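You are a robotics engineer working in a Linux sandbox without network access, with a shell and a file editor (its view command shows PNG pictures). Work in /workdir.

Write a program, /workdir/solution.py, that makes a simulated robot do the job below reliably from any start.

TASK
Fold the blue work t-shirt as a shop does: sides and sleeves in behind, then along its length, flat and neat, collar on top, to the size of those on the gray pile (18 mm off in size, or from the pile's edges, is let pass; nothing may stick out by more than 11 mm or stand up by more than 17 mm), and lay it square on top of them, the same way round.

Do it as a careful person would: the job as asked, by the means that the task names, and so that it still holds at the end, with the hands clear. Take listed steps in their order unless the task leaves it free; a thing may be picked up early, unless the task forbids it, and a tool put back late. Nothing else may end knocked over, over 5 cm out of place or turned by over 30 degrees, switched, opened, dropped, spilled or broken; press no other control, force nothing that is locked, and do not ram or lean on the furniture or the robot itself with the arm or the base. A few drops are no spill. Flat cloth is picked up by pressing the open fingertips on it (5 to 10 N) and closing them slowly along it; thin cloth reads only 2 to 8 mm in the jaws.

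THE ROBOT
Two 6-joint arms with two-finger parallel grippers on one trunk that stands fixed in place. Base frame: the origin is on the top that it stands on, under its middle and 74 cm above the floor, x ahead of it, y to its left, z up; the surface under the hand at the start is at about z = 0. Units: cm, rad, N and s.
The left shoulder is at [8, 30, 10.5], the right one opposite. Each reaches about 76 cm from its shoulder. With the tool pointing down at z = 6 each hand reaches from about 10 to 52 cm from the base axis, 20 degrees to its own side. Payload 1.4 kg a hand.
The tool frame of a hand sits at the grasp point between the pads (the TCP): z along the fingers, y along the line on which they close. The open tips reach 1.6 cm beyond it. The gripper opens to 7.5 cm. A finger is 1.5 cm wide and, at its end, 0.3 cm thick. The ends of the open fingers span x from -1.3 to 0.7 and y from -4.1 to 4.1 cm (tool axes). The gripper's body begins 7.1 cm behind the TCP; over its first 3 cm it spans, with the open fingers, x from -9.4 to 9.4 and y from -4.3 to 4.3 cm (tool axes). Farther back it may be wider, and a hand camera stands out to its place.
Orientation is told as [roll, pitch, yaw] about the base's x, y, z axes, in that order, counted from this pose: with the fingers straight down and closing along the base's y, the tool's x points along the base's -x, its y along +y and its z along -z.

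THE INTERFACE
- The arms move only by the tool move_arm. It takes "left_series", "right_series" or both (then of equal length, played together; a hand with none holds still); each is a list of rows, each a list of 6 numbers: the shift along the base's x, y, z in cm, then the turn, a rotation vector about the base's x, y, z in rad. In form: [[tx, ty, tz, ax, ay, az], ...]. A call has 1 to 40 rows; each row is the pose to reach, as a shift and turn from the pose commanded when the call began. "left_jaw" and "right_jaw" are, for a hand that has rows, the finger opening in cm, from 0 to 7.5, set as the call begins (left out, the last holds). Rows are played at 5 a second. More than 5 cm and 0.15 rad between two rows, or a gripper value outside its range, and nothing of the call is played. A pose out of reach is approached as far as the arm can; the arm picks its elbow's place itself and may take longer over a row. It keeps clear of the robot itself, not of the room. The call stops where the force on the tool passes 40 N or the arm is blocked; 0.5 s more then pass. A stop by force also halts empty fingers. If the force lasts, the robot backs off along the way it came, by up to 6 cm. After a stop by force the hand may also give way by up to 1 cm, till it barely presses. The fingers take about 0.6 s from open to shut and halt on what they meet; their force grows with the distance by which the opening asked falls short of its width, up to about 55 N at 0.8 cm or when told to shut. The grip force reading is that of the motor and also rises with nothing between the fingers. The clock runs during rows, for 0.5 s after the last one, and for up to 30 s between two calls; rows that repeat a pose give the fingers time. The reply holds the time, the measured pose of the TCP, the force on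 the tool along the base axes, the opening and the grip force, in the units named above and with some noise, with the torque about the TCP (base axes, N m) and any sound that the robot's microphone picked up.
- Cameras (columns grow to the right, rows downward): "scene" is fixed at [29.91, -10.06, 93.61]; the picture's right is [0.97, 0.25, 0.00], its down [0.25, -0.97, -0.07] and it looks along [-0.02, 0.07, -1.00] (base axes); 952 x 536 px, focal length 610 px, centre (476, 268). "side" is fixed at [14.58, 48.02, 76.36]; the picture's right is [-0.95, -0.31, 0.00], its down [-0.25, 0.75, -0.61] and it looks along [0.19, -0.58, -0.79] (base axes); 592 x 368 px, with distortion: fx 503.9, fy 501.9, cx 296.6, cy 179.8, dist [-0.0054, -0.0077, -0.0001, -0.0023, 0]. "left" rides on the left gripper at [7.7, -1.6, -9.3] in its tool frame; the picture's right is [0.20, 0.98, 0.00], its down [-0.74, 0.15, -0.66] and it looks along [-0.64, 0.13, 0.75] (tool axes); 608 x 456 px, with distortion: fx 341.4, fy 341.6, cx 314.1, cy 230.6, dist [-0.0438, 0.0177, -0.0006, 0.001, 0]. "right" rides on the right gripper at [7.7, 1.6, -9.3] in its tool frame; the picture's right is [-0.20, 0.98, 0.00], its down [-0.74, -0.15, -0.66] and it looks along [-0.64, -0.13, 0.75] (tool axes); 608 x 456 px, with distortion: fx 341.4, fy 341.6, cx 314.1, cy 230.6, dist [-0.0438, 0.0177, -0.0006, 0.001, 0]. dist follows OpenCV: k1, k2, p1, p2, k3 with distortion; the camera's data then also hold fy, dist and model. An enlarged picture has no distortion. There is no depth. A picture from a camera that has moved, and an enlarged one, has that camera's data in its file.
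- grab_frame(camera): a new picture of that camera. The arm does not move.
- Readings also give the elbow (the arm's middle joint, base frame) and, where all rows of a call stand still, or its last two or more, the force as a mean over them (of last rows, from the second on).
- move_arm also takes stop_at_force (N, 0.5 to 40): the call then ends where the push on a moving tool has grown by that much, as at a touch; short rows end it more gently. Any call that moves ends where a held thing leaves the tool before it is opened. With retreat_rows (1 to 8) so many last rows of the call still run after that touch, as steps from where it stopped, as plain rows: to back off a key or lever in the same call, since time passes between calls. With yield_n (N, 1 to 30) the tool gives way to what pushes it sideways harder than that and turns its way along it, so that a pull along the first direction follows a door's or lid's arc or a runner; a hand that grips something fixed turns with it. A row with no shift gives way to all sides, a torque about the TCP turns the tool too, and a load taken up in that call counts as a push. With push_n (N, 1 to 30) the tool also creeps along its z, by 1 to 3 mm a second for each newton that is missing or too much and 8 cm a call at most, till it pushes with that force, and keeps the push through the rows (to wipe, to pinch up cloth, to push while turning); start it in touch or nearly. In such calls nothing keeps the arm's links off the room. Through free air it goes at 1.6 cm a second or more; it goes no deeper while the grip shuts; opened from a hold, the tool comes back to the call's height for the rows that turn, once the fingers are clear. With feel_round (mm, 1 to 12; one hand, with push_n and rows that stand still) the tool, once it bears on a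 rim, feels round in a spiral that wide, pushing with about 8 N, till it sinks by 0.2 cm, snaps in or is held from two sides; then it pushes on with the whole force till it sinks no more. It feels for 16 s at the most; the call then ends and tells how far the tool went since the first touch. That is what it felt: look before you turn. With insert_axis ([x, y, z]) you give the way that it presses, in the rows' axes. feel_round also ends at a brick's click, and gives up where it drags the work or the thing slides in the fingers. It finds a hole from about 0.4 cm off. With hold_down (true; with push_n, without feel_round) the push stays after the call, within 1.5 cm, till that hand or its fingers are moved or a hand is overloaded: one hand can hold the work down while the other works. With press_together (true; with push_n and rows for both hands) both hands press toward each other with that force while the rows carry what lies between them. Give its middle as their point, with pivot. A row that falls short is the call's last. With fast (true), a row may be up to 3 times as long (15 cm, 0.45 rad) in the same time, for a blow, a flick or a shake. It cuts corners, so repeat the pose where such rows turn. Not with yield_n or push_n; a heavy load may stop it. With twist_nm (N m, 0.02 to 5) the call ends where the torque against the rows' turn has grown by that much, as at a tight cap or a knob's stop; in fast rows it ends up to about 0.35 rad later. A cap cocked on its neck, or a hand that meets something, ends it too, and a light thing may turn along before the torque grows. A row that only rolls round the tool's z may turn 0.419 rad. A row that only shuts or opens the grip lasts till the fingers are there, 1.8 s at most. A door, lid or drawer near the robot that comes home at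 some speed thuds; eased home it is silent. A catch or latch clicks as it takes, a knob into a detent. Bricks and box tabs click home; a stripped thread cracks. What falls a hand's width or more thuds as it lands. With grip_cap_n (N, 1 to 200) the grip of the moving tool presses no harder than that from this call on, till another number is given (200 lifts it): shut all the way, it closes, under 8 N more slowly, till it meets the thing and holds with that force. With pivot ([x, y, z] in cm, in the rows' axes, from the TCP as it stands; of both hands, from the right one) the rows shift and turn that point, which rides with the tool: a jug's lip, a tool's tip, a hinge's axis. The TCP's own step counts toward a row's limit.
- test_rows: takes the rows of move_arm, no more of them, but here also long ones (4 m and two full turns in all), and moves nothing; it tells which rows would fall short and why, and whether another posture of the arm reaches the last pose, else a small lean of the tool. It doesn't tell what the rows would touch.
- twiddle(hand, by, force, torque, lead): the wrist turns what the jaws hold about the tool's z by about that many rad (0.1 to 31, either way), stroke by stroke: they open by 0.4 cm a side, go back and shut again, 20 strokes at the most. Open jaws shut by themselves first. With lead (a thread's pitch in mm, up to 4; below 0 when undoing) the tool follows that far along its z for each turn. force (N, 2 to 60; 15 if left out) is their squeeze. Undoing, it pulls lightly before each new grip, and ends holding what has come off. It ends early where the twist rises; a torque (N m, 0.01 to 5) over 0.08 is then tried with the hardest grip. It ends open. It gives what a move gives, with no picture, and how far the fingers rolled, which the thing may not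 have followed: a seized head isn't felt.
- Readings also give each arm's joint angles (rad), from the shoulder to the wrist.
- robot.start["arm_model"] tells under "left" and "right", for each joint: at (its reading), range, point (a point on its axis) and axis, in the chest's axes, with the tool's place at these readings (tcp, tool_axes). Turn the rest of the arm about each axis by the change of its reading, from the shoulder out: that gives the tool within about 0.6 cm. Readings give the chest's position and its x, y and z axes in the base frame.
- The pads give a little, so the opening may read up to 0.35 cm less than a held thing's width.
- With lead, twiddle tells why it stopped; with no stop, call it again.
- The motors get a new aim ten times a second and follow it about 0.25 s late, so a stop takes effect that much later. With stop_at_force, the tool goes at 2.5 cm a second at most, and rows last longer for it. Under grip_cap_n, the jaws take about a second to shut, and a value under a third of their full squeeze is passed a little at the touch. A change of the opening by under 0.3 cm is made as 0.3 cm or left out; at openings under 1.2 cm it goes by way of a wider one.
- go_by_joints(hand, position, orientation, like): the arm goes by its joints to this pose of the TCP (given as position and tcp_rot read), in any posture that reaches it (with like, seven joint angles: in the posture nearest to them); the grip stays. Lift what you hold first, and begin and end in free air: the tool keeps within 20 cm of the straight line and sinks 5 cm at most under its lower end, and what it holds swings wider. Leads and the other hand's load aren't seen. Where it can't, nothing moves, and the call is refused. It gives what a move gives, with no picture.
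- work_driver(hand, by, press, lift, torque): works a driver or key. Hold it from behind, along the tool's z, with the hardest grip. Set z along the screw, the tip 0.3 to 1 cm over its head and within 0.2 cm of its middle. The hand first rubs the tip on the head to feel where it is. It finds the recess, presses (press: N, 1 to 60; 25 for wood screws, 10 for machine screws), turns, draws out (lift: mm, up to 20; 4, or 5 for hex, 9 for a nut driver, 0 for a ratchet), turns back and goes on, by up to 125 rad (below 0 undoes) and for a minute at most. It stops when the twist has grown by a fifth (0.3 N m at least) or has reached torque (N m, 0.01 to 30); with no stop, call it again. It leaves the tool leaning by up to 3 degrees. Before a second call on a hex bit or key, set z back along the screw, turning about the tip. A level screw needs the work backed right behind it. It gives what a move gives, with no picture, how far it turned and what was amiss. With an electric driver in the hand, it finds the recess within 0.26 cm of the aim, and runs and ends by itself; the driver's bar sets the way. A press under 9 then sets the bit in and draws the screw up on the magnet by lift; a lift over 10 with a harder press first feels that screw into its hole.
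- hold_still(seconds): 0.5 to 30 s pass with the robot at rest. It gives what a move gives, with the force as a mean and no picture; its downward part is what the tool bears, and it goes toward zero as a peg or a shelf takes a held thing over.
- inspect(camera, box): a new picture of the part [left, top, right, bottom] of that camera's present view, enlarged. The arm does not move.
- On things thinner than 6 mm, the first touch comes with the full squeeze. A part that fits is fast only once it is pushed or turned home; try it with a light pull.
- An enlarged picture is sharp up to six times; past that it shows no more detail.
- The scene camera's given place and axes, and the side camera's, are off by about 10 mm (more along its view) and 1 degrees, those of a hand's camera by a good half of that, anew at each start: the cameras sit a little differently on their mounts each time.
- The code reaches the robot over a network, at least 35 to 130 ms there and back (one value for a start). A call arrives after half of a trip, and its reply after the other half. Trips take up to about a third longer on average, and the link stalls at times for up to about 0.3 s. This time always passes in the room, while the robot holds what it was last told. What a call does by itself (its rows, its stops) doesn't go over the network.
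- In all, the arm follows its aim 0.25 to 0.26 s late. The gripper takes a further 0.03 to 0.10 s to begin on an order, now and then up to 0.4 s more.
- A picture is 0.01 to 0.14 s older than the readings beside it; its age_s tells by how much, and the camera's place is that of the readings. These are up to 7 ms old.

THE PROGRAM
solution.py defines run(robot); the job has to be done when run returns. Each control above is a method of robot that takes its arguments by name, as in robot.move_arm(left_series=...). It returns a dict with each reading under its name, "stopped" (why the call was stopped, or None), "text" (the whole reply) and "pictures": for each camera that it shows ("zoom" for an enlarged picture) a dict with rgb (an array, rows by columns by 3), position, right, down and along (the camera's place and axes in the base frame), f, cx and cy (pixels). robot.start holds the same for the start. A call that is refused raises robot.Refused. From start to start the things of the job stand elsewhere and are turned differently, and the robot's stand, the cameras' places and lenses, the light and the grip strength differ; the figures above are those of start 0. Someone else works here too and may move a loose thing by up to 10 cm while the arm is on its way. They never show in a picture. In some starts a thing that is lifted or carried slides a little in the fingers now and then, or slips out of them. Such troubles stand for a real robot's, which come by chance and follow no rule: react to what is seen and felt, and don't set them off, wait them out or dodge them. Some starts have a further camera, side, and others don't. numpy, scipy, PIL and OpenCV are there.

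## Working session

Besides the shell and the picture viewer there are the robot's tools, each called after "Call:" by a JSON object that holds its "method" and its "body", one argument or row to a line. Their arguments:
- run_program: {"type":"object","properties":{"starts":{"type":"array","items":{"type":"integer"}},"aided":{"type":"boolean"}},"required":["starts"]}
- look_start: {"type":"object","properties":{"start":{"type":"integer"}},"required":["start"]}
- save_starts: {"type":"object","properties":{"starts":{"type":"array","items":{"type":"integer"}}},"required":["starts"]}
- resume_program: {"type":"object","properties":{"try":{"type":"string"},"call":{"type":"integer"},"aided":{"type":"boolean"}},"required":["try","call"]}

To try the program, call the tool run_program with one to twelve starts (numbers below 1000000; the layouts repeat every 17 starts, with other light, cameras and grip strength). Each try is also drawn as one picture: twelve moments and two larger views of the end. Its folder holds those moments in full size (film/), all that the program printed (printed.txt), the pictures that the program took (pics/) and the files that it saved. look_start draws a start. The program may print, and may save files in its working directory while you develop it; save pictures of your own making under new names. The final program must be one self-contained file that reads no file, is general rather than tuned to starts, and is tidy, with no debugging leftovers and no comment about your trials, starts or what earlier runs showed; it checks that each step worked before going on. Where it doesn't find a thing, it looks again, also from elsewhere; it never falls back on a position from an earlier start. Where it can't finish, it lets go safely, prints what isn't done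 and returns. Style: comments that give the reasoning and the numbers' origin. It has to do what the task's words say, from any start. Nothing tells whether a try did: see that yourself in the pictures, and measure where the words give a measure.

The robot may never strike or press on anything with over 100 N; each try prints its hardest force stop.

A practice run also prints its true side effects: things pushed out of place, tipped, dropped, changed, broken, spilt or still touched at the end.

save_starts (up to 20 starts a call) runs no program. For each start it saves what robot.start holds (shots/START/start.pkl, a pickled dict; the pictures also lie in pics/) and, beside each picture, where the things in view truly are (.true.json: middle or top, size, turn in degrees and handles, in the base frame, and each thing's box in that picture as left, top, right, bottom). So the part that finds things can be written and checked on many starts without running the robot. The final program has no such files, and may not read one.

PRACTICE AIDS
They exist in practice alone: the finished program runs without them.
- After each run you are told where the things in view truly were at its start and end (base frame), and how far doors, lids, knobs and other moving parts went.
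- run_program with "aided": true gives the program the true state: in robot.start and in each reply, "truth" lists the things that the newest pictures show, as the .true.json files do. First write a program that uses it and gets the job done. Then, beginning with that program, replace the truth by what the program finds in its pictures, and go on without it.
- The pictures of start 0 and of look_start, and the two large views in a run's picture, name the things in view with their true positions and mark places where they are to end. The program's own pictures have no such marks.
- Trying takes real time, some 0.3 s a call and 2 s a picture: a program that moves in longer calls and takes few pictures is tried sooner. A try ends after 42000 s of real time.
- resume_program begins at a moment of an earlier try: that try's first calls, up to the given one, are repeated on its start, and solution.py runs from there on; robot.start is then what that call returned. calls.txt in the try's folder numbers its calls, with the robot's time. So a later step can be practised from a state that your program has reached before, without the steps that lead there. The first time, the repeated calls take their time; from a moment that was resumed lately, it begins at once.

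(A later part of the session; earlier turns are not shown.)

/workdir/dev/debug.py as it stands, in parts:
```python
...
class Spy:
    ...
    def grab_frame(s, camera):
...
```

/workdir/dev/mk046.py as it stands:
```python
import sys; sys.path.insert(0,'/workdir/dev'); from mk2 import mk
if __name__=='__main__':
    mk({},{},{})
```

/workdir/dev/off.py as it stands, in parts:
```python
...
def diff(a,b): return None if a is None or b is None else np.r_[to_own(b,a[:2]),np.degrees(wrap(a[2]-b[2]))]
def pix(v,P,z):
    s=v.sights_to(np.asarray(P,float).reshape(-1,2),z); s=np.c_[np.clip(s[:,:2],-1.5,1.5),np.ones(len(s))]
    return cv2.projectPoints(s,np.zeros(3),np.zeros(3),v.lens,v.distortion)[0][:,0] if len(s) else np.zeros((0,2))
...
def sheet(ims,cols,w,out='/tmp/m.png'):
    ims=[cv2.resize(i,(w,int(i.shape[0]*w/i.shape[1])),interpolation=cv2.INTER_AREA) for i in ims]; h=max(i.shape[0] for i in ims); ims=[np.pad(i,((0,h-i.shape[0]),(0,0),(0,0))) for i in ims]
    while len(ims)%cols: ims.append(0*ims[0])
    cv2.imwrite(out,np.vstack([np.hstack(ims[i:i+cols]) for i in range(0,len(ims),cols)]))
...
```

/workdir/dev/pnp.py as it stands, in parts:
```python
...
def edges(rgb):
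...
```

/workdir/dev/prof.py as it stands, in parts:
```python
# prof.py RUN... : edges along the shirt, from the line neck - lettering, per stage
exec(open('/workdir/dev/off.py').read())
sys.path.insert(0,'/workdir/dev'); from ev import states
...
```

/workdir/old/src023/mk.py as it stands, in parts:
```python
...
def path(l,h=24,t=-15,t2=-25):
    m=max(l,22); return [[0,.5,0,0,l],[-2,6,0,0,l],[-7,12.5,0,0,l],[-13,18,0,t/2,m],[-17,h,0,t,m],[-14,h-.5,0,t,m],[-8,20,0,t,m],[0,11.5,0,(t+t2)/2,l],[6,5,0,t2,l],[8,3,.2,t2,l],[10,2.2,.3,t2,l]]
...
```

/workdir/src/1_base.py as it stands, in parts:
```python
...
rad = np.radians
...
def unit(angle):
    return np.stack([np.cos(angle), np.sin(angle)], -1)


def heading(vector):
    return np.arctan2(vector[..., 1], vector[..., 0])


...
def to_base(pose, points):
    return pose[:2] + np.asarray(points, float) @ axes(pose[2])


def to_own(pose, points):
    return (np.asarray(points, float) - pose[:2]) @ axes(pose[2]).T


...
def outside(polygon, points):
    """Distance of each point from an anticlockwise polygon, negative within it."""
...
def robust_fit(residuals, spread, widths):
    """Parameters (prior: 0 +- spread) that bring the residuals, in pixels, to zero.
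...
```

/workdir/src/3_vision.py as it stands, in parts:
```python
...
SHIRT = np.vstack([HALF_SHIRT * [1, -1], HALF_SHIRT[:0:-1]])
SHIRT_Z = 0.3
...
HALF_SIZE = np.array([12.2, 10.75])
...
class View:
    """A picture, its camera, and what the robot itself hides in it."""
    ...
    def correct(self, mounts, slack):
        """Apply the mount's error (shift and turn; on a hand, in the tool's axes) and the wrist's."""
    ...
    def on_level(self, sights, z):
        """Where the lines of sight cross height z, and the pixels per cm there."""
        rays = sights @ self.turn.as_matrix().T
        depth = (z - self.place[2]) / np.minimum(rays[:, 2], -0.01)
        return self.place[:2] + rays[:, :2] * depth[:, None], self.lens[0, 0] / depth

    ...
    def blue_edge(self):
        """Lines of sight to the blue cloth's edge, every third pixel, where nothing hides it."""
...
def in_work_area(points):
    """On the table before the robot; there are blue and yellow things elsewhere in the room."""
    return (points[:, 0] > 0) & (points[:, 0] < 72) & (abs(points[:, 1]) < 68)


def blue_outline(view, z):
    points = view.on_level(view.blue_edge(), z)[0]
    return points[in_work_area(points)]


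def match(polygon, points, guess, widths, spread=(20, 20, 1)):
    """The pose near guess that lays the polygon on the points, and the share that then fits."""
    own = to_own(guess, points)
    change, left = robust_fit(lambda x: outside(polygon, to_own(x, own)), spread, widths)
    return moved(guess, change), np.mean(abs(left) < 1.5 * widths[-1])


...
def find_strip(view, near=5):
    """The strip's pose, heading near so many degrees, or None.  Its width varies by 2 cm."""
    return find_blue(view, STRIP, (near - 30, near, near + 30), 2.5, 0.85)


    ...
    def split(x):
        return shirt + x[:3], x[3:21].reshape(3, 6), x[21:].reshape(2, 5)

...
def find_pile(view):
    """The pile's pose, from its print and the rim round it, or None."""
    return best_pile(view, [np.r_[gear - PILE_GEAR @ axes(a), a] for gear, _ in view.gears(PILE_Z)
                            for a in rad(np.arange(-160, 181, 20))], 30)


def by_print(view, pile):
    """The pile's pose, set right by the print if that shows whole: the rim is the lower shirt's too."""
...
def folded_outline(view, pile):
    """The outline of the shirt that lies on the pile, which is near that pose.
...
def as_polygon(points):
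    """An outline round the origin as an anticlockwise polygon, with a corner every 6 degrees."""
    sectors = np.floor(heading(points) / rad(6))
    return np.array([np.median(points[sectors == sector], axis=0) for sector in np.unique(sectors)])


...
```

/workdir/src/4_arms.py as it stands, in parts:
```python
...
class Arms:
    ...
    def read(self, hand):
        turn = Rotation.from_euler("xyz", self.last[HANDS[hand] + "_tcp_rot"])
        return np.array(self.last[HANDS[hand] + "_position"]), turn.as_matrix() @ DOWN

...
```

Call:
{"method": "run_program", "body": {
  "starts": [2000,2001,2002,2003,2004,2005,2006,2007,2008,2009,2010,2011]
}}

```text
start 2000: the program ran to its end; ended at 296 s after 148 calls; force stops 0; side effects: none; picture: runs/048_start2000/film.png
truly, at the start (base frame, cm): blue work t-shirt middle [34.0, -11.0, 0.2], its own corners (two of the hem, then the upper outer ends) [[42.9, 19.5, 0.2], [8.4, 7.8, 0.3], [12.1, -31.8, 0.3], [64.0, -14.2, 0.3]], the middle of its top edge [41.2, -32.2, 0.2], 100% lying open; folded gray t-shirt middle [45.2, 38.1, 3.1], turned 90.0 degrees; folded gray t-shirt middle [44.3, 37.7, 1.0], turned 87.0 degrees; white wash tub middle [7.0, -56.0, 3.5], turned 90.0 degrees
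truly, at the end (base frame, cm): blue work t-shirt middle [46.1, 37.1, 5.3], its own corners (two of the hem, then the upper outer ends) [[33.5, 32.7, 4.7], [35.0, 44.9, 4.8], [39.4, 34.5, 5.3], [43.2, 40.4, 4.7]], the middle of its top edge [34.4, 36.7, 4.6], 26% lying open; white wash tub middle [7.0, -56.0, 3.5], turned 90.0 degrees; folded gray t-shirt middle [45.5, 36.9, 3.1], turned 88.0 degrees; folded gray t-shirt middle [44.6, 36.9, 1.0], turned 87.0 degrees
Done: the folded shirt lies on the pile.

start 2001: the program ran to its end; ended at 332 s after 156 calls; force stops 0; side effects: none; picture: runs/048_start2001/film.png
truly, at the start (base frame, cm): blue work t-shirt middle [39.0, -6.6, 0.2], its own corners (two of the hem, then the upper outer ends) [[53.0, 21.9, 0.2], [17.0, 16.2, 0.3], [13.9, -23.4, 0.3], [68.1, -14.9, 0.3]], the middle of its top edge [42.5, -28.7, 0.2], 100% lying open; folded gray t-shirt middle [41.9, 39.7, 3.1], turned 105.0 degrees; folded gray t-shirt middle [40.8, 38.4, 1.0], turned 102.0 degrees; white wash tub middle [7.0, -56.0, 3.5], turned 90.0 degrees
truly, at the end (base frame, cm): blue work t-shirt middle [43.2, 38.4, 5.2], its own corners (two of the hem, then the upper outer ends) [[31.0, 31.3, 5.1], [29.7, 41.2, 5.0], [38.2, 35.5, 5.8], [37.7, 38.4, 5.4]], the middle of its top edge [32.8, 34.8, 5.1], 28% lying open; white wash tub middle [7.0, -56.0, 3.5], turned 90.0 degrees; folded gray t-shirt middle [42.0, 37.7, 3.1], turned 101.0 degrees; folded gray t-shirt middle [40.9, 36.8, 1.0], turned 101.0 degrees
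Done: the folded shirt lies on the pile.

start 2002: the program ran to its end; ended at 391 s after 172 calls; force stops 0; side effects: none; picture: runs/048_start2002/film.png
truly, at the start (base frame, cm): blue work t-shirt middle [38.6, -6.2, 0.2], its own corners (two of the hem, then the upper outer ends) [[53.8, 21.6, 0.2], [17.6, 17.6, 0.3], [12.7, -21.9, 0.3], [67.3, -15.7, 0.3]], the middle of its top edge [41.1, -28.5, 0.2], 100% lying open; folded gray t-shirt middle [45.8, 36.9, 3.1], turned 83.0 degrees; folded gray t-shirt middle [44.9, 37.2, 1.0], turned 80.0 degrees; white wash tub middle [7.0, -56.0, 3.5], turned 90.0 degrees
truly, at the end (base frame, cm): blue work t-shirt middle [46.2, 36.9, 5.2], its own corners (two of the hem, then the upper outer ends) [[32.2, 33.6, 4.4], [35.8, 45.8, 4.4], [38.6, 37.5, 4.7], [43.1, 39.9, 4.6]], the middle of its top edge [34.8, 37.7, 4.9], 28% lying open; white wash tub middle [7.0, -56.0, 3.5], turned 90.0 degrees; folded gray t-shirt middle [46.1, 36.5, 3.1], turned 82.0 degrees; folded gray t-shirt middle [45.3, 37.4, 1.0], turned 81.0 degrees
Done: the folded shirt lies on the pile.

start 2003: the program ran to its end; ended at 303 s after 151 calls; force stops 0; side effects: none; picture: runs/048_start2003/film.png
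truly, at the start (base frame, cm): blue work t-shirt middle [34.1, -9.9, 0.2], its own corners (two of the hem, then the upper outer ends) [[43.1, 20.6, 0.2], [8.5, 8.9, 0.3], [12.1, -30.6, 0.3], [64.1, -13.1, 0.3]], the middle of its top edge [41.2, -31.1, 0.2], 100% lying open; folded gray t-shirt middle [46.9, 41.0, 3.1], turned 76.0 degrees; folded gray t-shirt middle [46.0, 41.2, 1.0], turned 74.0 degrees; white wash tub middle [7.0, -56.0, 3.5], turned 90.0 degrees
truly, at the end (base frame, cm): blue work t-shirt middle [48.4, 40.4, 5.2], its own corners (two of the hem, then the upper outer ends) [[34.5, 40.1, 5.0], [38.0, 48.9, 4.7], [41.7, 37.0, 5.5], [44.9, 45.9, 5.6]], the middle of its top edge [37.1, 42.0, 4.9], 27% lying open; white wash tub middle [7.0, -56.0, 3.5], turned 90.0 degrees; folded gray t-shirt middle [47.1, 40.3, 3.1], turned 76.0 degrees; folded gray t-shirt middle [46.3, 41.1, 1.0], turned 73.0 degrees
Done: the folded shirt lies on the pile.

start 2004: the program ran to its end; ended at 367 s after 169 calls; force stops 0; side effects: none; picture: runs/048_start2004/film.png
truly, at the start (base frame, cm): blue work t-shirt middle [37.8, -10.6, 0.2], its own corners (two of the hem, then the upper outer ends) [[52.6, 17.5, 0.2], [16.4, 12.8, 0.3], [12.2, -26.7, 0.3], [66.7, -19.6, 0.3]], the middle of its top edge [40.7, -32.8, 0.2], 100% lying open; folded gray t-shirt middle [47.3, 43.0, 3.1], turned 85.0 degrees; folded gray t-shirt middle [46.4, 43.1, 1.0], turned 82.0 degrees; white wash tub middle [7.0, -56.0, 3.5], turned 90.0 degrees
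truly, at the end (base frame, cm): blue work t-shirt middle [47.5, 41.8, 5.2], its own corners (two of the hem, then the upper outer ends) [[34.9, 39.0, 4.7], [35.1, 49.9, 3.9], [41.0, 38.7, 5.5], [42.8, 47.1, 5.1]], the middle of its top edge [36.5, 43.0, 4.9], 27% lying open; white wash tub middle [7.0, -56.0, 3.5], turned 90.0 degrees; folded gray t-shirt middle [47.2, 41.9, 3.1], turned 84.0 degrees; folded gray t-shirt middle [46.2, 42.5, 1.0], turned 82.0 degrees
Done: the folded shirt lies on the pile.

start 2005: the program ran to its end; ended at 374 s after 176 calls; force stops 0; side effects: none; picture: runs/048_start2005/film.png
truly, at the start (base frame, cm): blue work t-shirt middle [37.5, -7.6, 0.2], its own corners (two of the hem, then the upper outer ends) [[52.5, 20.3, 0.2], [16.3, 16.0, 0.3], [11.8, -23.4, 0.3], [66.3, -16.9, 0.3]], the middle of its top edge [40.2, -29.8, 0.2], 100% lying open; folded gray t-shirt middle [42.9, 43.2, 3.1], turned 116.0 degrees; folded gray t-shirt middle [42.2, 42.4, 1.0], turned 113.0 degrees; white wash tub middle [7.0, -56.0, 3.5], turned 90.0 degrees
truly, at the end (base frame, cm): blue work t-shirt middle [44.9, 43.1, 5.2], its own corners (two of the hem, then the upper outer ends) [[37.1, 31.3, 5.4], [32.3, 40.9, 5.3], [38.3, 37.7, 4.7], [39.1, 45.4, 5.1]], the middle of its top edge [35.2, 36.3, 4.7], 28% lying open; white wash tub middle [7.0, -56.0, 3.5], turned 90.0 degrees; folded gray t-shirt middle [44.0, 42.1, 3.1], turned 119.0 degrees; folded gray t-shirt middle [43.0, 41.8, 1.0], turned 119.0 degrees
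Done: the folded shirt lies on the pile.

start 2006: the program ran to its end; ended at 376 s after 172 calls; force stops 0; side effects: none; picture: runs/048_start2006/film.png
truly, at the start (base frame, cm): blue work t-shirt middle [35.4, -9.2, 0.2], its own corners (two of the hem, then the upper outer ends) [[45.9, 20.8, 0.2], [10.8, 10.8, 0.3], [12.5, -28.9, 0.3], [65.3, -13.8, 0.3]], the middle of its top edge [41.6, -30.7, 0.2], 100% lying open; folded gray t-shirt middle [43.9, 37.5, 3.1], turned 80.0 degrees; folded gray t-shirt middle [43.0, 37.9, 1.0], turned 78.0 degrees; white wash tub middle [7.0, -56.0, 3.5], turned 90.0 degrees
truly, at the end (base frame, cm): blue work t-shirt middle [45.0, 37.3, 5.2], its own corners (two of the hem, then the upper outer ends) [[31.7, 32.6, 4.7], [33.2, 46.1, 4.0], [37.0, 35.2, 4.7], [40.4, 41.9, 5.0]], the middle of its top edge [33.8, 36.2, 4.9], 27% lying open; white wash tub middle [7.0, -56.0, 3.5], turned 90.0 degrees; folded gray t-shirt middle [44.8, 36.6, 3.1], turned 85.0 degrees; folded gray t-shirt middle [44.2, 37.6, 1.0], turned 84.0 degrees
Done: the folded shirt lies on the pile.

start 2007: the program ran to its end; ended at 351 s after 167 calls; force stops 0; side effects: none; picture: runs/048_start2007/film.png
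truly, at the start (base frame, cm): blue work t-shirt middle [33.9, -8.8, 0.2], its own corners (two of the hem, then the upper outer ends) [[42.9, 21.7, 0.2], [8.3, 10.0, 0.3], [11.9, -29.5, 0.3], [63.9, -12.0, 0.3]], the middle of its top edge [41.0, -30.0, 0.2], 100% lying open; folded gray t-shirt middle [43.7, 41.5, 3.1], turned 109.0 degrees; folded gray t-shirt middle [42.8, 40.2, 1.0], turned 106.0 degrees; white wash tub middle [7.0, -56.0, 3.5], turned 90.0 degrees
truly, at the end (base frame, cm): blue work t-shirt middle [44.6, 42.1, 5.2], its own corners (two of the hem, then the upper outer ends) [[35.5, 31.9, 4.5], [30.2, 45.2, 4.6], [41.3, 37.5, 5.2], [39.1, 42.0, 4.6]], the middle of its top edge [33.0, 38.9, 4.6], 28% lying open; white wash tub middle [7.0, -56.0, 3.5], turned 90.0 degrees; folded gray t-shirt middle [43.7, 41.5, 3.1], turned 107.0 degrees; folded gray t-shirt middle [42.7, 40.5, 1.0], turned 106.0 degrees
Done: the folded shirt lies on the pile.

start 2008: the program ran to its end; ended at 362 s after 164 calls; force stops 0; side effects: none; picture: runs/048_start2008/film.png
truly, at the start (base frame, cm): blue work t-shirt middle [38.2, -10.4, 0.2], its own corners (two of the hem, then the upper outer ends) [[52.4, 18.0, 0.2], [16.4, 12.6, 0.3], [13.0, -27.0, 0.3], [67.2, -18.9, 0.3]], the middle of its top edge [41.5, -32.5, 0.2], 100% lying open; folded gray t-shirt middle [48.3, 37.5, 3.1], turned 97.0 degrees; folded gray t-shirt middle [47.1, 36.5, 1.0], turned 94.0 degrees; white wash tub middle [7.0, -56.0, 3.5], turned 90.0 degrees
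truly, at the end (base frame, cm): blue work t-shirt middle [49.8, 38.0, 5.3], its own corners (two of the hem, then the upper outer ends) [[38.2, 33.9, 4.8], [36.6, 41.2, 4.7], [42.9, 34.3, 5.4], [44.1, 41.9, 5.1]], the middle of its top edge [38.5, 36.9, 4.9], 26% lying open; white wash tub middle [7.0, -56.0, 3.5], turned 90.0 degrees; folded gray t-shirt middle [48.9, 37.0, 3.1], turned 96.0 degrees; folded gray t-shirt middle [47.6, 36.3, 1.0], turned 95.0 degrees
Done: the folded shirt lies on the pile.

start 2009: the program ran to its end; ended at 321 s after 157 calls; force stops 0; side effects: none; picture: runs/048_start2009/film.png
truly, at the start (base frame, cm): blue work t-shirt middle [34.2, -31.6, 0.2], its own corners (two of the hem, then the upper outer ends) [[46.8, -2.5, 0.2], [11.1, -9.9, 0.3], [9.9, -49.6, 0.3], [63.6, -38.4, 0.3]], the middle of its top edge [38.7, -53.5, 0.2], 100% lying open; folded gray t-shirt middle [42.9, 24.5, 3.1], turned 76.0 degrees; folded gray t-shirt middle [42.0, 24.6, 1.0], turned 73.0 degrees
truly, at the end (base frame, cm): blue work t-shirt middle [44.1, 23.4, 5.2], its own corners (two of the hem, then the upper outer ends) [[30.2, 22.8, 5.6], [33.4, 33.1, 4.9], [38.7, 22.7, 5.7], [40.3, 29.5, 5.0]], the middle of its top edge [33.2, 25.0, 4.9], 28% lying open; white wash tub middle [7.0, -76.0, 3.5], turned 90.0 degrees
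Done: the folded shirt lies on the pile.

start 2010: the program ran to its end; ended at 305 s after 150 calls; force stops 0; side effects: none; picture: runs/048_start2010/film.png
truly, at the start (base frame, cm): blue work t-shirt middle [36.7, -12.1, 0.2], its own corners (two of the hem, then the upper outer ends) [[48.0, 17.6, 0.2], [12.6, 8.6, 0.3], [13.3, -31.1, 0.3], [66.4, -17.6, 0.3]], the middle of its top edge [42.3, -33.8, 0.2], 100% lying open; folded gray t-shirt middle [45.8, 37.7, 3.1], turned 83.0 degrees; folded gray t-shirt middle [44.9, 38.1, 1.0], turned 80.0 degrees; white wash tub middle [7.0, -56.0, 3.5], turned 90.0 degrees
truly, at the end (base frame, cm): blue work t-shirt middle [46.9, 36.6, 5.3], its own corners (two of the hem, then the upper outer ends) [[33.1, 35.3, 4.8], [36.8, 43.3, 5.2], [40.0, 33.3, 5.5], [43.2, 41.3, 5.3]], the middle of its top edge [34.9, 37.2, 5.0], 27% lying open; white wash tub middle [7.0, -56.0, 3.5], turned 90.0 degrees; folded gray t-shirt middle [45.8, 35.8, 3.1], turned 84.0 degrees; folded gray t-shirt middle [45.1, 36.7, 1.0], turned 83.0 degrees
Done: the folded shirt lies on the pile.

start 2011: the program ran to its end; ended at 342 s after 166 calls; force stops 0; side effects: none; picture: runs/048_start2011/film.png
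truly, at the start (base frame, cm): blue work t-shirt middle [35.9, -9.4, 0.2], its own corners (two of the hem, then the upper outer ends) [[46.1, 20.7, 0.2], [11.1, 10.5, 0.3], [13.0, -29.2, 0.2], [65.7, -13.9, 0.3]], the middle of its top edge [42.1, -30.9, 0.2], 100% lying open; folded gray t-shirt middle [41.1, 38.7, 3.1], turned 102.0 degrees; folded gray t-shirt middle [40.0, 37.4, 1.0], turned 99.0 degrees; white wash tub middle [7.0, -56.0, 3.5], turned 90.0 degrees
truly, at the end (base frame, cm): blue work t-shirt middle [43.1, 37.9, 5.1], its own corners (two of the hem, then the upper outer ends) [[32.0, 30.2, 5.6], [28.7, 41.2, 5.1], [38.7, 33.5, 5.4], [38.0, 40.9, 4.7]], the middle of its top edge [31.8, 35.3, 4.9], 28% lying open; white wash tub middle [7.0, -56.0, 3.5], turned 90.0 degrees; folded gray t-shirt middle [42.0, 37.4, 3.1], turned 105.0 degrees; folded gray t-shirt middle [40.9, 36.9, 1.0], turned 105.0 degrees
Done: the folded shirt lies on the pile.
```

View /workdir/runs/048_start2004/film.png

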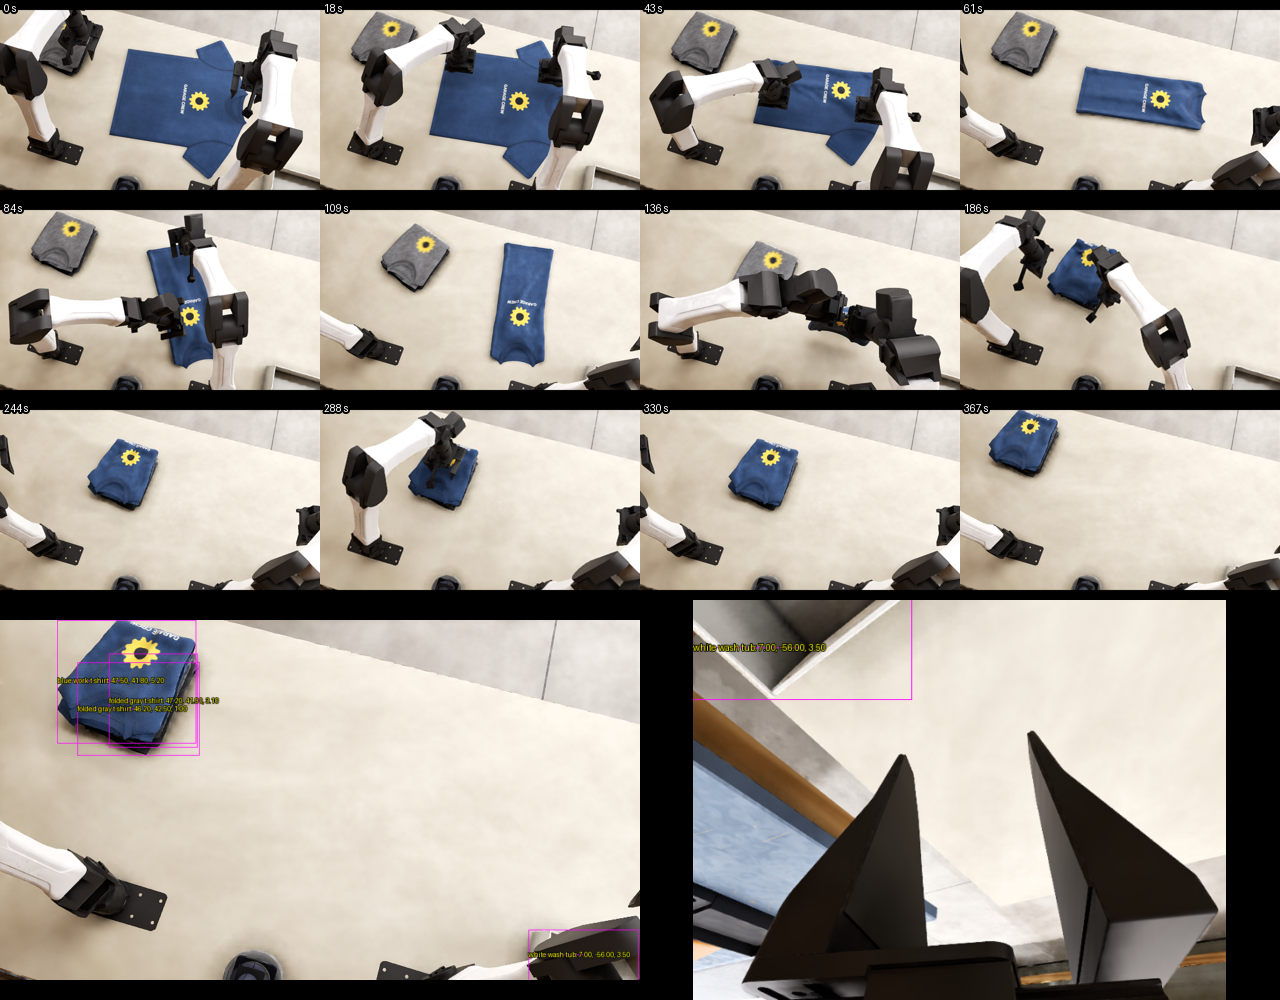

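```bash
cd /workdir; ls runs/048_start2004 runs/048_start2004/film; ls runs/048_start2004/pics | tr '\n' ' '; tail -5 runs/048_start2004/calls.txt | cut -c1-200; cat runs/048_start2004/pics/002_scene.json | cut -c1-600; cat runs/048_start2004/printed.txt
```

```text
runs/048_start2004:
calls.txt
film
film.png
pics
printed.txt
solution.py

runs/048_start2004/film:
00_0s.png
01_18s.png
02_43s.png
03_61s.png
04_84s.png
05_109s.png
06_136s.png
07_186s.png
08_244s.png
09_288s.png
10_330s.png
11_367s.png
000_left.json 000_left.png 000_right.json 000_right.png 000_scene.json 000_scene.png 000_side.json 000_side.png 002_scene.json 002_scene.png 004_left.json 004_left.png 005_right.json 005_right.png 006_scene.json 006_scene.png 008_left.json 008_left.png 009_right.json 009_right.png 010_scene.json 010_scene.png 012_scene.json 012_scene.png 015_scene.json 015_scene.png 026_scene.json 026_scene.png 028_scene.json 028_scene.png 031_scene.json 031_scene.png 043_scene.json 043_scene.png 045_scene.json 045_scene.png 047_scene.json 047_scene.png 055_scene.json 055_scene.png 057_scene.json 057_scene.png 065_scene.json 065_scene.png 067_scene.json 067_scene.png 072_scene.json 072_scene.png 077_scene.json 077_scene.png 079_scene.json 079_scene.png 081_scene.json 081_scene.png 087_scene.json 087_scene.png 091_scene.json 091_scene.png 095_scene.json 095_scene.png 099_scene.json 099_scene.png 104_scene.json 104_scene.png 136_scene.json 136_scene.png 171_scene.json 171_scene.png 184_scene.json 184_scene.png 188_scene.json 188_scene.png 192_scene.json 192_scene.png 165 357.9 s move_arm
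166 364.3 s move_arm
167 364.4 s grab_frame
168 365.8 s move_arm
169 366.6 s move_arm
{"position": [7.18, -10.72, 91.31], "right": [0.2829, -0.9592, 0.0], "down": [-0.9134, -0.2694, -0.305], "along": [0.2926, 0.0863, -0.9523], "f": 736.3, "cx": 476.0, "cy": 268.0, "age_s": 0.075}
Done: the folded shirt lies on the pile.
```

```bash
cd /workdir; cat > dev/t048.txt <<'E'
2000 42.9 19.5 8.4 7.8 | 45.2 38.1 90 | 46.1 37.1 33.5 32.7 4.7 35.0 44.9 4.8 34.4 36.7 | 45.5 36.9 88
2001 53.0 21.9 17.0 16.2 | 41.9 39.7 105 | 43.2 38.4 31.0 31.3 5.1 29.7 41.2 5.0 32.8 34.8 | 42.0 37.7 101
2002 53.8 21.6 17.6 17.6 | 45.8 36.9 83 | 46.2 36.9 32.2 33.6 4.4 35.8 45.8 4.4 34.8 37.7 | 46.1 36.5 82
2003 43.1 20.6 8.5 8.9 | 46.9 41.0 76 | 48.4 40.4 34.5 40.1 5.0 38.0 48.9 4.7 37.1 42.0 | 47.1 40.3 76
2004 52.6 17.5 16.4 12.8 | 47.3 43.0 85 | 47.5 41.8 34.9 39.0 4.7 35.1 49.9 3.9 36.5 43.0 | 47.2 41.9 84
2005 52.5 20.3 16.3 16.0 | 42.9 43.2 116 | 44.9 43.1 37.1 31.3 5.4 32.3 40.9 5.3 35.2 36.3 | 44.0 42.1 119
2006 45.9 20.8 10.8 10.8 | 43.9 37.5 80 | 45.0 37.3 31.7 32.6 4.7 33.2 46.1 4.0 33.8 36.2 | 44.8 36.6 85
2007 42.9 21.7 8.3 10.0 | 43.7 41.5 109 | 44.6 42.1 35.5 31.9 4.5 30.2 45.2 4.6 33.0 38.9 | 43.7 41.5 107
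2008 52.4 18.0 16.4 12.6 | 48.3 37.5 97 | 49.8 38.0 38.2 33.9 4.8 36.6 41.2 4.7 38.5 36.9 | 48.9 37.0 96
2009 46.8 -2.5 11.1 -9.9 | 42.9 24.5 76 | 44.1 23.4 30.2 22.8 5.6 33.4 33.1 4.9 33.2 25.0 | nan nan nan
2010 48.0 17.6 12.6 8.6 | 45.8 37.7 83 | 46.9 36.6 33.1 35.3 4.8 36.8 43.3 5.2 34.9 37.2 | 45.8 35.8 84
2011 46.1 20.7 11.1 10.5 | 41.1 38.7 102 | 43.1 37.9 32.0 30.2 5.6 28.7 41.2 5.1 31.8 35.3 | 42.0 37.4 105
E
cat > dev/un.py <<'E'
# un.py RUN : measure unaided tries from their pictures and the true poses
exec(open('/workdir/dev/off.py').read())
sys.path.insert(0,'/workdir/dev')
np.set_printoptions(precision=1,sign=' ',floatmode='fixed')
def load(f):
    p=json.load(open(f[:-4]+'.json')); p['rgb']=cv2.imread(f)[...,::-1]; v=View(p,[]); v.rgb=p['rgb']; return v
def setcam(v,m): return v.correct(np.array([m,m,m]),None)
def crop(v,up,txt,h=15,s=14):
    g=np.arange(-h,h,1/s); X,Y=np.meshgrid(-g,-g,indexing='ij'); P=to_base(up,np.stack([X,Y],-1))
    q=pix(v,P.reshape(-1,2),5.5).reshape(len(g),len(g),2).astype(np.float32); im=cv2.remap((255*(v.rgb[...,::-1]/255.)**.6).astype(np.uint8),q[...,0],q[...,1],cv2.INTER_CUBIC)
    cv2.rectangle(im,(int((h-10.75)*s),int((h-12.2)*s)),(int((h+10.75)*s),int((h+12.2)*s)),(0,255,0),1); cv2.putText(im,txt,(3,14),0,.5,(0,0,255),1); return im
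def raster(P,s=20):
    m=np.zeros((36*s,36*s),np.uint8); cv2.fillPoly(m,[np.round((P[:,::-1]+18)*s).astype(np.int32)],1); return np.argwhere(m)/s-18
def tries(r):
  for l in open(f'/workdir/dev/t{r}.txt'):
    a=[np.array(x.split(),float) for x in l.split('|')]; n=int(a[0][0]); c=a[0][1:].reshape(2,2); f=heading(c[0]-c[1])+np.pi/2; shirt=np.r_[c.mean(0)-48.15*unit(f),f]
    home=np.r_[a[1][:2],rad(a[1][2]-90)]; end=np.r_[a[3][:2],rad(a[3][2]-90)]
    F=sorted(glob.glob(f'/workdir/runs/{r}_start{n}/pics/*_scene.png')); v0=load(F[1]); E=v0.blue_edge(); E=E[in_work_area(v0.on_level(E,.3)[0])]
    def res(m):
        P,s=setcam(v0,m).on_level(E,SHIRT_Z); return outside(SHIRT,to_own(shirt,P))*s
    m,_=robust_fit(res,[1,1,2]+[.015]*3,(40,20,10,5,3,3,2,2)); setcam(v0,m)
    seen=find_pile(v0); seen=by_print(v0,seen) if seen is not None else None
    yield n,m,home,end,seen,a[2],F
if __name__=='__main__':
  ims=[]
  for n,m,home,end,seen,b,F in tries(sys.argv[1]):
    V=[setcam(load(f),m) for f in F[-7:]]
    # last view with the pile at the working place
    k=[i for i,v in enumerate(V) if np.median(blue_outline(v,5.5)[:,1])<17.5][-1]; v=V[k]
    # pile's pose there: from the look before the strip was lifted
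    pile=[p for p in (find_pile(setcam(load(f),m)) for f in F[17:24]) if p is not None and p[1]<17][-1]
    w=[setcam(load(f),m) for f in F[17:24]]; pile=[by_print(x,p) for x,p in ((x,find_pile(x)) for x in w) if p is not None and p[1]<17][0]
    P=as_polygon(to_own(pile,folded_outline(v,pile)))
    guess=end if np.isfinite(end).all() else np.r_[b[:2],home[2]]
    pose,share=match(P,folded_outline(V[-1],guess),guess,(4,4,2,1,.7,.7),(5,5,.3))
    Q=to_own(guess,to_base(pose,P)) if np.isfinite(end).all() else P
    R=raster(P); q=np.percentile(R,[2,98],axis=0); so=np.r_[q[0]-R.min(0),R.max(0)-q[1]]
    fr=end if np.isfinite(end).all() else pose
    print(n,'size',np.ptp(P,axis=0),'edges(work)',np.r_[-P.min(0),P.max(0)]-np.tile(HALF_SIZE,2),'edges(true end)',np.r_[-Q.min(0),Q.max(0)]-np.tile(HALF_SIZE,2),'fit %.2f'%share,'trim',so,'hem',to_own(fr,b[2:4]),to_own(fr,b[5:7]),'c',to_own(fr,b[:2]),'cam err',None if seen is None else diff(seen,home),'home %.1f %.0f'%(np.linalg.norm(fr[:2]-home[:2]),np.degrees(fr[2]-home[2])))
    ims.append(crop(v,pile,str(n)))
  sheet(ims,4,420)
E
timeout 500 python3 dev/un.py 048
```

```text
2000 size [ 24.5  21.5] edges(work) [-0.2  0.0  0.3  0.0] edges(true end) [ 0.1 -0.2 -0.0  0.2] fit 0.99 trim [ 1.2  1.1  1.1  1.2] hem [-11.8  -4.6] [-10.8   7.6] c [ 0.6  0.2] cam err [-0.4  0.0  0.3] home 1.2 -2
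2001 size [ 25.2  21.5] edges(work) [-0.3  0.3  1.0 -0.3] edges(true end) [ 0.1  0.3  0.4 -0.2] fit 1.00 trim [ 1.2  1.1  1.4  0.8] hem [-12.0  -4.2] [-11.4   5.8] c [ 1.3  0.5] cam err [-0.6  0.2  0.2] home 2.0 -4
2002 size [ 24.1  21.9] edges(work) [ 0.3  0.3 -0.5  0.1] edges(true end) [ 0.8 -0.1 -0.9  0.6] fit 1.00 trim [ 1.2  1.2  1.1  0.9] hem [-13.4  -4.8] [-11.5   7.8] c [ 0.0  0.4] cam err [-0.4  0.2 -0.1] home 0.5 -1
2003 size [ 24.4  21.3] edges(work) [-0.6  0.1  0.6 -0.3] edges(true end) [-0.1 -0.4  0.1  0.2] fit 1.00 trim [ 1.3  1.1  1.0  1.1] hem [-12.2  -3.2] [-10.9   6.1] c [ 1.2  0.4] cam err [-0.4  0.1  0.5] home 0.7 0
2004 size [ 25.1  21.6] edges(work) [ 0.2 -0.1  0.5  0.2] edges(true end) [ 0.6 -0.1  0.2  0.2] fit 1.00 trim [ 1.2  1.0  1.7  1.4] hem [-11.9  -4.2] [-12.9   6.7] c [ 0.3 -0.1] cam err [-0.4  0.1  0.2] home 1.1 -1
2005 size [ 26.4  22.4] edges(work) [ 2.1  2.2 -0.0 -1.3] edges(true end) [-0.1  0.2  1.1  0.0] fit 1.00 trim [ 1.9  1.5  2.2  0.7] hem [-11.3  -6.1] [-10.8   4.6] c [ 1.3  0.4] cam err [-0.7  0.1 -0.8] home 1.6 3
2006 size [ 24.7  21.6] edges(work) [ 0.1 -0.1  0.2  0.2] edges(true end) [ 0.4 -0.4 -0.2  0.5] fit 1.00 trim [ 1.3  1.2  1.8  1.0] hem [-12.7  -5.1] [-12.4   8.5] c [ 0.1  0.7] cam err [-0.2  0.0  0.7] home 1.3 5
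2007 size [ 25.0  22.0] edges(work) [-0.2  0.3  0.8  0.2] edges(true end) [ 0.3  0.1  0.3  0.4] fit 0.96 trim [ 1.4  1.3  1.1  0.6] hem [-10.6  -6.8] [-11.8   7.5] c [ 1.0  0.3] cam err [-0.6  0.3  0.4] home 0.0 -2
2008 size [ 26.9  23.4] edges(work) [ 3.6  2.0 -1.1 -0.0] edges(true end) [-0.4 -0.5  0.0  1.2] fit 1.00 trim [ 1.7  1.8  2.2  0.9] hem [-11.0  -2.0] [-11.8   5.5] c [ 1.0  0.9] cam err [-0.4  0.4 -0.7] home 0.8 -1
2009 size [ 24.4  21.6] edges(work) [-0.5 -0.2  0.5  0.3] edges(true end) [-0.5 -0.2  0.5  0.3] fit 1.00 trim [ 0.8  1.1  0.9  1.1] hem [-11.7  -4.4] [-11.4   6.4] c [ 1.5 -0.1] cam err [-0.4  0.6 -0.2] home 0.6 -1
2010 size [ 25.2  21.2] edges(work) [-0.0 -0.6  0.8  0.3] edges(true end) [ 0.3 -0.7  0.3  0.4] fit 1.00 trim [ 1.3  1.0  1.9  1.2] hem [-12.6  -1.8] [-9.7  6.5] c [ 1.0  0.9] cam err [-0.4  0.1  0.5] home 1.9 1
2011 size [ 24.7  21.5] edges(work) [-0.7 -0.1  1.0  0.2] edges(true end) [-0.3 -0.4  0.4  0.5] fit 1.00 trim [ 1.2  1.0  1.3  0.9] hem [-11.5  -4.4] [-11.9   7.1] c [ 1.2  0.2] cam err [-0.6  0.2  0.1] home 1.6 3
```

View /tmp/m.png

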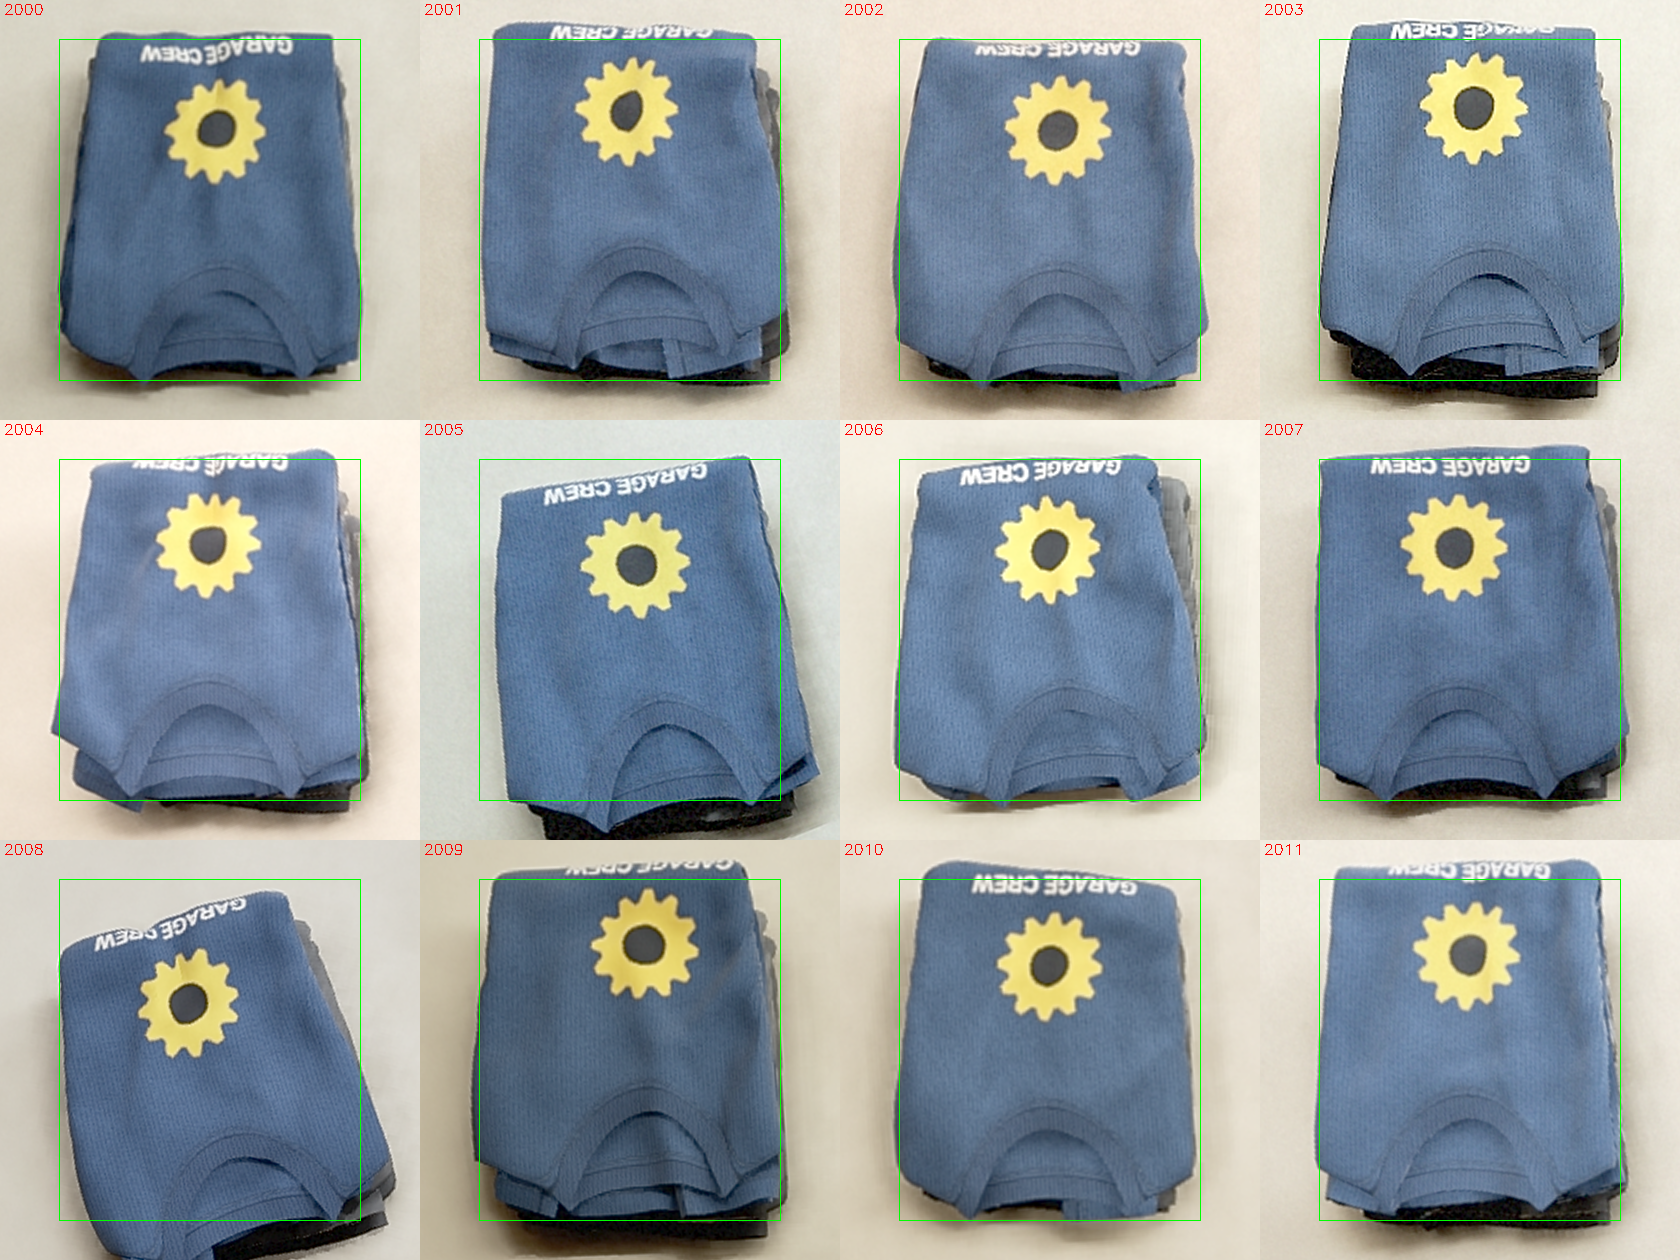

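```bash
cd /workdir; python3 - <<'E'
s=open('dev/un.py').read()
s=s.replace("""    pile=[p for p in (find_pile(setcam(load(f),m)) for f in F[17:24]) if p is not None and p[1]<17][-1]
    w=[setcam(load(f),m) for f in F[17:24]]; pile=[by_print(x,p) for x,p in ((x,find_pile(x)) for x in w) if p is not None and p[1]<17][0]
""","""    w=[setcam(load(f),m) for f in F[17:27]]; w=[x for x in w if find_strip(x) is not None and len(blue_outline(x,.6))>200]
    ps=[by_print(x,p) for x,p in ((x,find_pile(x)) for x in w) if p is not None and p[1]<17]; pile=ps[-1]
""")
s=s.replace("R=raster(P);","R=raster(Q);").replace("'size',np.ptp(P,axis=0)","'size',np.ptp(Q,axis=0)")
open('dev/un.py','w').write(s)
E
timeout 500 python3 dev/un.py 048 | cut -c1-150; for f in runs/048_*/calls.txt; do echo $f $(tail -1 $f); done
cat > solution.py <<'E'
def run(robot):
    for t in robot.grab_frame(camera="scene").get("truth") or []:
        print({k: v for k, v in t.items() if k != "box"})
E
```

```text
2000 size [ 24.5  21.5] edges(work) [-0.2  0.0  0.3  0.0] edges(true end) [ 0.1 -0.2 -0.0  0.2] fit 0.99 trim [ 1.2  1.1  1.1  1.2] hem [-11.8  -4.6] 
2001 size [ 24.9  21.5] edges(work) [-0.3  0.3  1.1 -0.3] edges(true end) [ 0.1  0.3  0.4 -0.2] fit 1.00 trim [ 1.1  1.2  1.2  0.6] hem [-12.0  -4.2] 
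2002 size [ 24.3  21.9] edges(work) [ 0.3  0.3 -0.5  0.1] edges(true end) [ 0.8 -0.1 -0.9  0.5] fit 1.00 trim [ 1.3  1.2  1.2  0.9] hem [-13.4  -4.8] 
2003 size [ 24.4  21.4] edges(work) [-0.6  0.0  0.6 -0.1] edges(true end) [-0.1 -0.4  0.1  0.3] fit 1.00 trim [ 1.2  1.1  1.0  1.2] hem [-12.2  -3.2] 
2004 size [ 25.2  21.6] edges(work) [ 0.1 -0.1  0.6  0.2] edges(true end) [ 0.6 -0.1  0.2  0.2] fit 1.00 trim [ 1.2  1.1  1.8  1.4] hem [-11.9  -4.2] 
2005 size [ 25.3  21.8] edges(work) [-0.6  0.5  1.3 -0.2] edges(true end) [-0.0  0.3  1.0  0.0] fit 1.00 trim [ 1.7  1.2  1.6  0.7] hem [-11.3  -6.1] 
2006 size [ 24.6  21.6] edges(work) [ 0.1 -0.2  0.1  0.3] edges(true end) [ 0.4 -0.4 -0.2  0.4] fit 1.00 trim [ 1.2  1.2  1.7  1.0] hem [-12.7  -5.1] 
2007 size [ 25.0  22.0] edges(work) [-0.2  0.4  0.8  0.1] edges(true end) [ 0.3  0.1  0.3  0.4] fit 0.94 trim [ 1.5  1.3  1.1  0.7] hem [-10.6  -6.8] 
2008 size [ 24.2  21.9] edges(work) [-0.6  0.2  0.8  0.2] edges(true end) [-0.5 -0.8  0.3  1.2] fit 1.00 trim [ 1.3  1.2  1.2  1.1] hem [-11.0  -2.0] 
2009 size [ 24.4  21.6] edges(work) [-0.5 -0.2  0.5  0.3] edges(true end) [-0.5 -0.2  0.5  0.3] fit 1.00 trim [ 0.8  1.1  0.9  1.1] hem [-11.7  -4.4] 
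2010 size [ 25.3  21.2] edges(work) [ 0.0 -0.8  1.2  0.5] edges(true end) [ 0.3 -0.7  0.6  0.4] fit 0.99 trim [ 1.3  1.1  2.1  1.1] hem [-12.6  -1.8] 
2011 size [ 24.4  21.5] edges(work) [-0.8 -0.1  1.0  0.2] edges(true end) [-0.4 -0.4  0.4  0.4] fit 1.00 trim [ 1.1  0.9  1.1  1.0] hem [-11.5  -4.4] 
runs/048_start2000/calls.txt 148 295.6 s move_arm
runs/048_start2001/calls.txt 156 331.9 s move_arm
runs/048_start2002/calls.txt 172 391.2 s move_arm
runs/048_start2003/calls.txt 151 303.0 s move_arm
runs/048_start2004/calls.txt 169 366.6 s move_arm
runs/048_start2005/calls.txt 176 374.2 s move_arm
runs/048_start2006/calls.txt 172 375.7 s move_arm
runs/048_start2007/calls.txt 167 351.1 s move_arm
runs/048_start2008/calls.txt 164 361.4 s move_arm
runs/048_start2009/calls.txt 157 320.6 s move_arm
runs/048_start2010/calls.txt 150 304.5 s move_arm
runs/048_start2011/calls.txt 166 342.4 s move_arm
```

Call:
{"method": "resume_program", "body": {
  "try": "048_start2009",
  "call": 157,
  "aided": true
}}

```text
start 2009: the program ran to its end; ended at 321 s after 1 calls; force stops 0; side effects: none; picture: runs/049_start2009/film.png
truly, at the start (base frame, cm): blue work t-shirt middle [34.2, -31.6, 0.2], its own corners (two of the hem, then the upper outer ends) [[46.8, -2.5, 0.2], [11.1, -9.9, 0.3], [9.9, -49.6, 0.3], [63.6, -38.4, 0.3]], the middle of its top edge [38.7, -53.5, 0.2], 100% lying open; folded gray t-shirt middle [42.9, 24.5, 3.1], turned 76.0 degrees; folded gray t-shirt middle [42.0, 24.6, 1.0], turned 73.0 degrees
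truly, at the end (base frame, cm): blue work t-shirt middle [44.1, 23.4, 5.2], its own corners (two of the hem, then the upper outer ends) [[30.2, 22.8, 5.6], [33.4, 33.1, 4.9], [38.7, 22.7, 5.7], [40.3, 29.5, 5.0]], the middle of its top edge [33.2, 25.0, 4.9], 28% lying open; white wash tub middle [7.0, -76.0, 3.5], turned 90.0 degrees
{'name': 'blue work t-shirt', 'centre': [44.1, 23.4, 5.2], 'corners': [[57.2, 29.5, 4.3], [35.4, 35.8, 4.5], [29.6, 17.0, 5.5], [52.7, 12.4, 5.8]], 'top_z': 7.1, 'own_corners': [[30.2, 22.8, 5.6], [33.4, 33.1, 4.9], [38.7, 22.7, 5.7], [40.3, 29.5, 5.0]], 'lies_open': 0.28, 'neck': [33.2, 25.0, 4.9]}
{'name': 'white wash tub', 'centre': [7.0, -76.0, 3.5], 'size': [22.4, 29.4, 7.0], 'yaw': 90.0, 'tilt': 0, 'foot_top_z': [0.0, 7.0]}
```

```bash
cd /workdir; cp old/clean048.py solution.py; md5sum solution.py
```

```text
0b455c0a41937bab56e0e979bfae84ea  solution.py
```

```bash
cd /workdir; cat > dev/probe.py <<'E'
def run(robot):
    for t in robot.grab_frame(camera="scene").get("truth") or []:
        if "blue" in t["name"]:
            print({k: t[k] for k in ("top_z", "corners")})
E
cp dev/probe.py solution.py
```

```text
(no output)
```

Call:
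{"method": "resume_program", "body": {
  "try": "048_start2011",
  "call": 166,
  "aided": true
}}

```text
start 2011: the program ran to its end; ended at 342 s after 1 calls; force stops 0; side effects: none; picture: runs/050_start2011/film.png
truly, at the start (base frame, cm): blue work t-shirt middle [35.9, -9.4, 0.2], its own corners (two of the hem, then the upper outer ends) [[46.1, 20.7, 0.2], [11.1, 10.5, 0.3], [13.0, -29.2, 0.2], [65.7, -13.9, 0.3]], the middle of its top edge [42.1, -30.9, 0.2], 100% lying open; folded gray t-shirt middle [41.1, 38.7, 3.1], turned 102.0 degrees; folded gray t-shirt middle [40.0, 37.4, 1.0], turned 99.0 degrees; white wash tub middle [7.0, -56.0, 3.5], turned 90.0 degrees
truly, at the end (base frame, cm): blue work t-shirt middle [43.1, 37.9, 5.1], its own corners (two of the hem, then the upper outer ends) [[32.0, 30.2, 5.6], [28.7, 41.2, 5.1], [38.7, 33.5, 5.4], [38.0, 40.9, 4.7]], the middle of its top edge [31.8, 35.3, 4.9], 28% lying open; white wash tub middle [7.0, -56.0, 3.5], turned 90.0 degrees; folded gray t-shirt middle [42.0, 37.4, 3.1], turned 105.0 degrees; folded gray t-shirt middle [40.9, 36.9, 1.0], turned 105.0 degrees
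{'top_z': 7.2, 'corners': [[55.9, 31.7, 5.3], [51.9, 49.6, 5.0], [28.8, 45.3, 4.5], [35.1, 24.4, 5.1]]}
```

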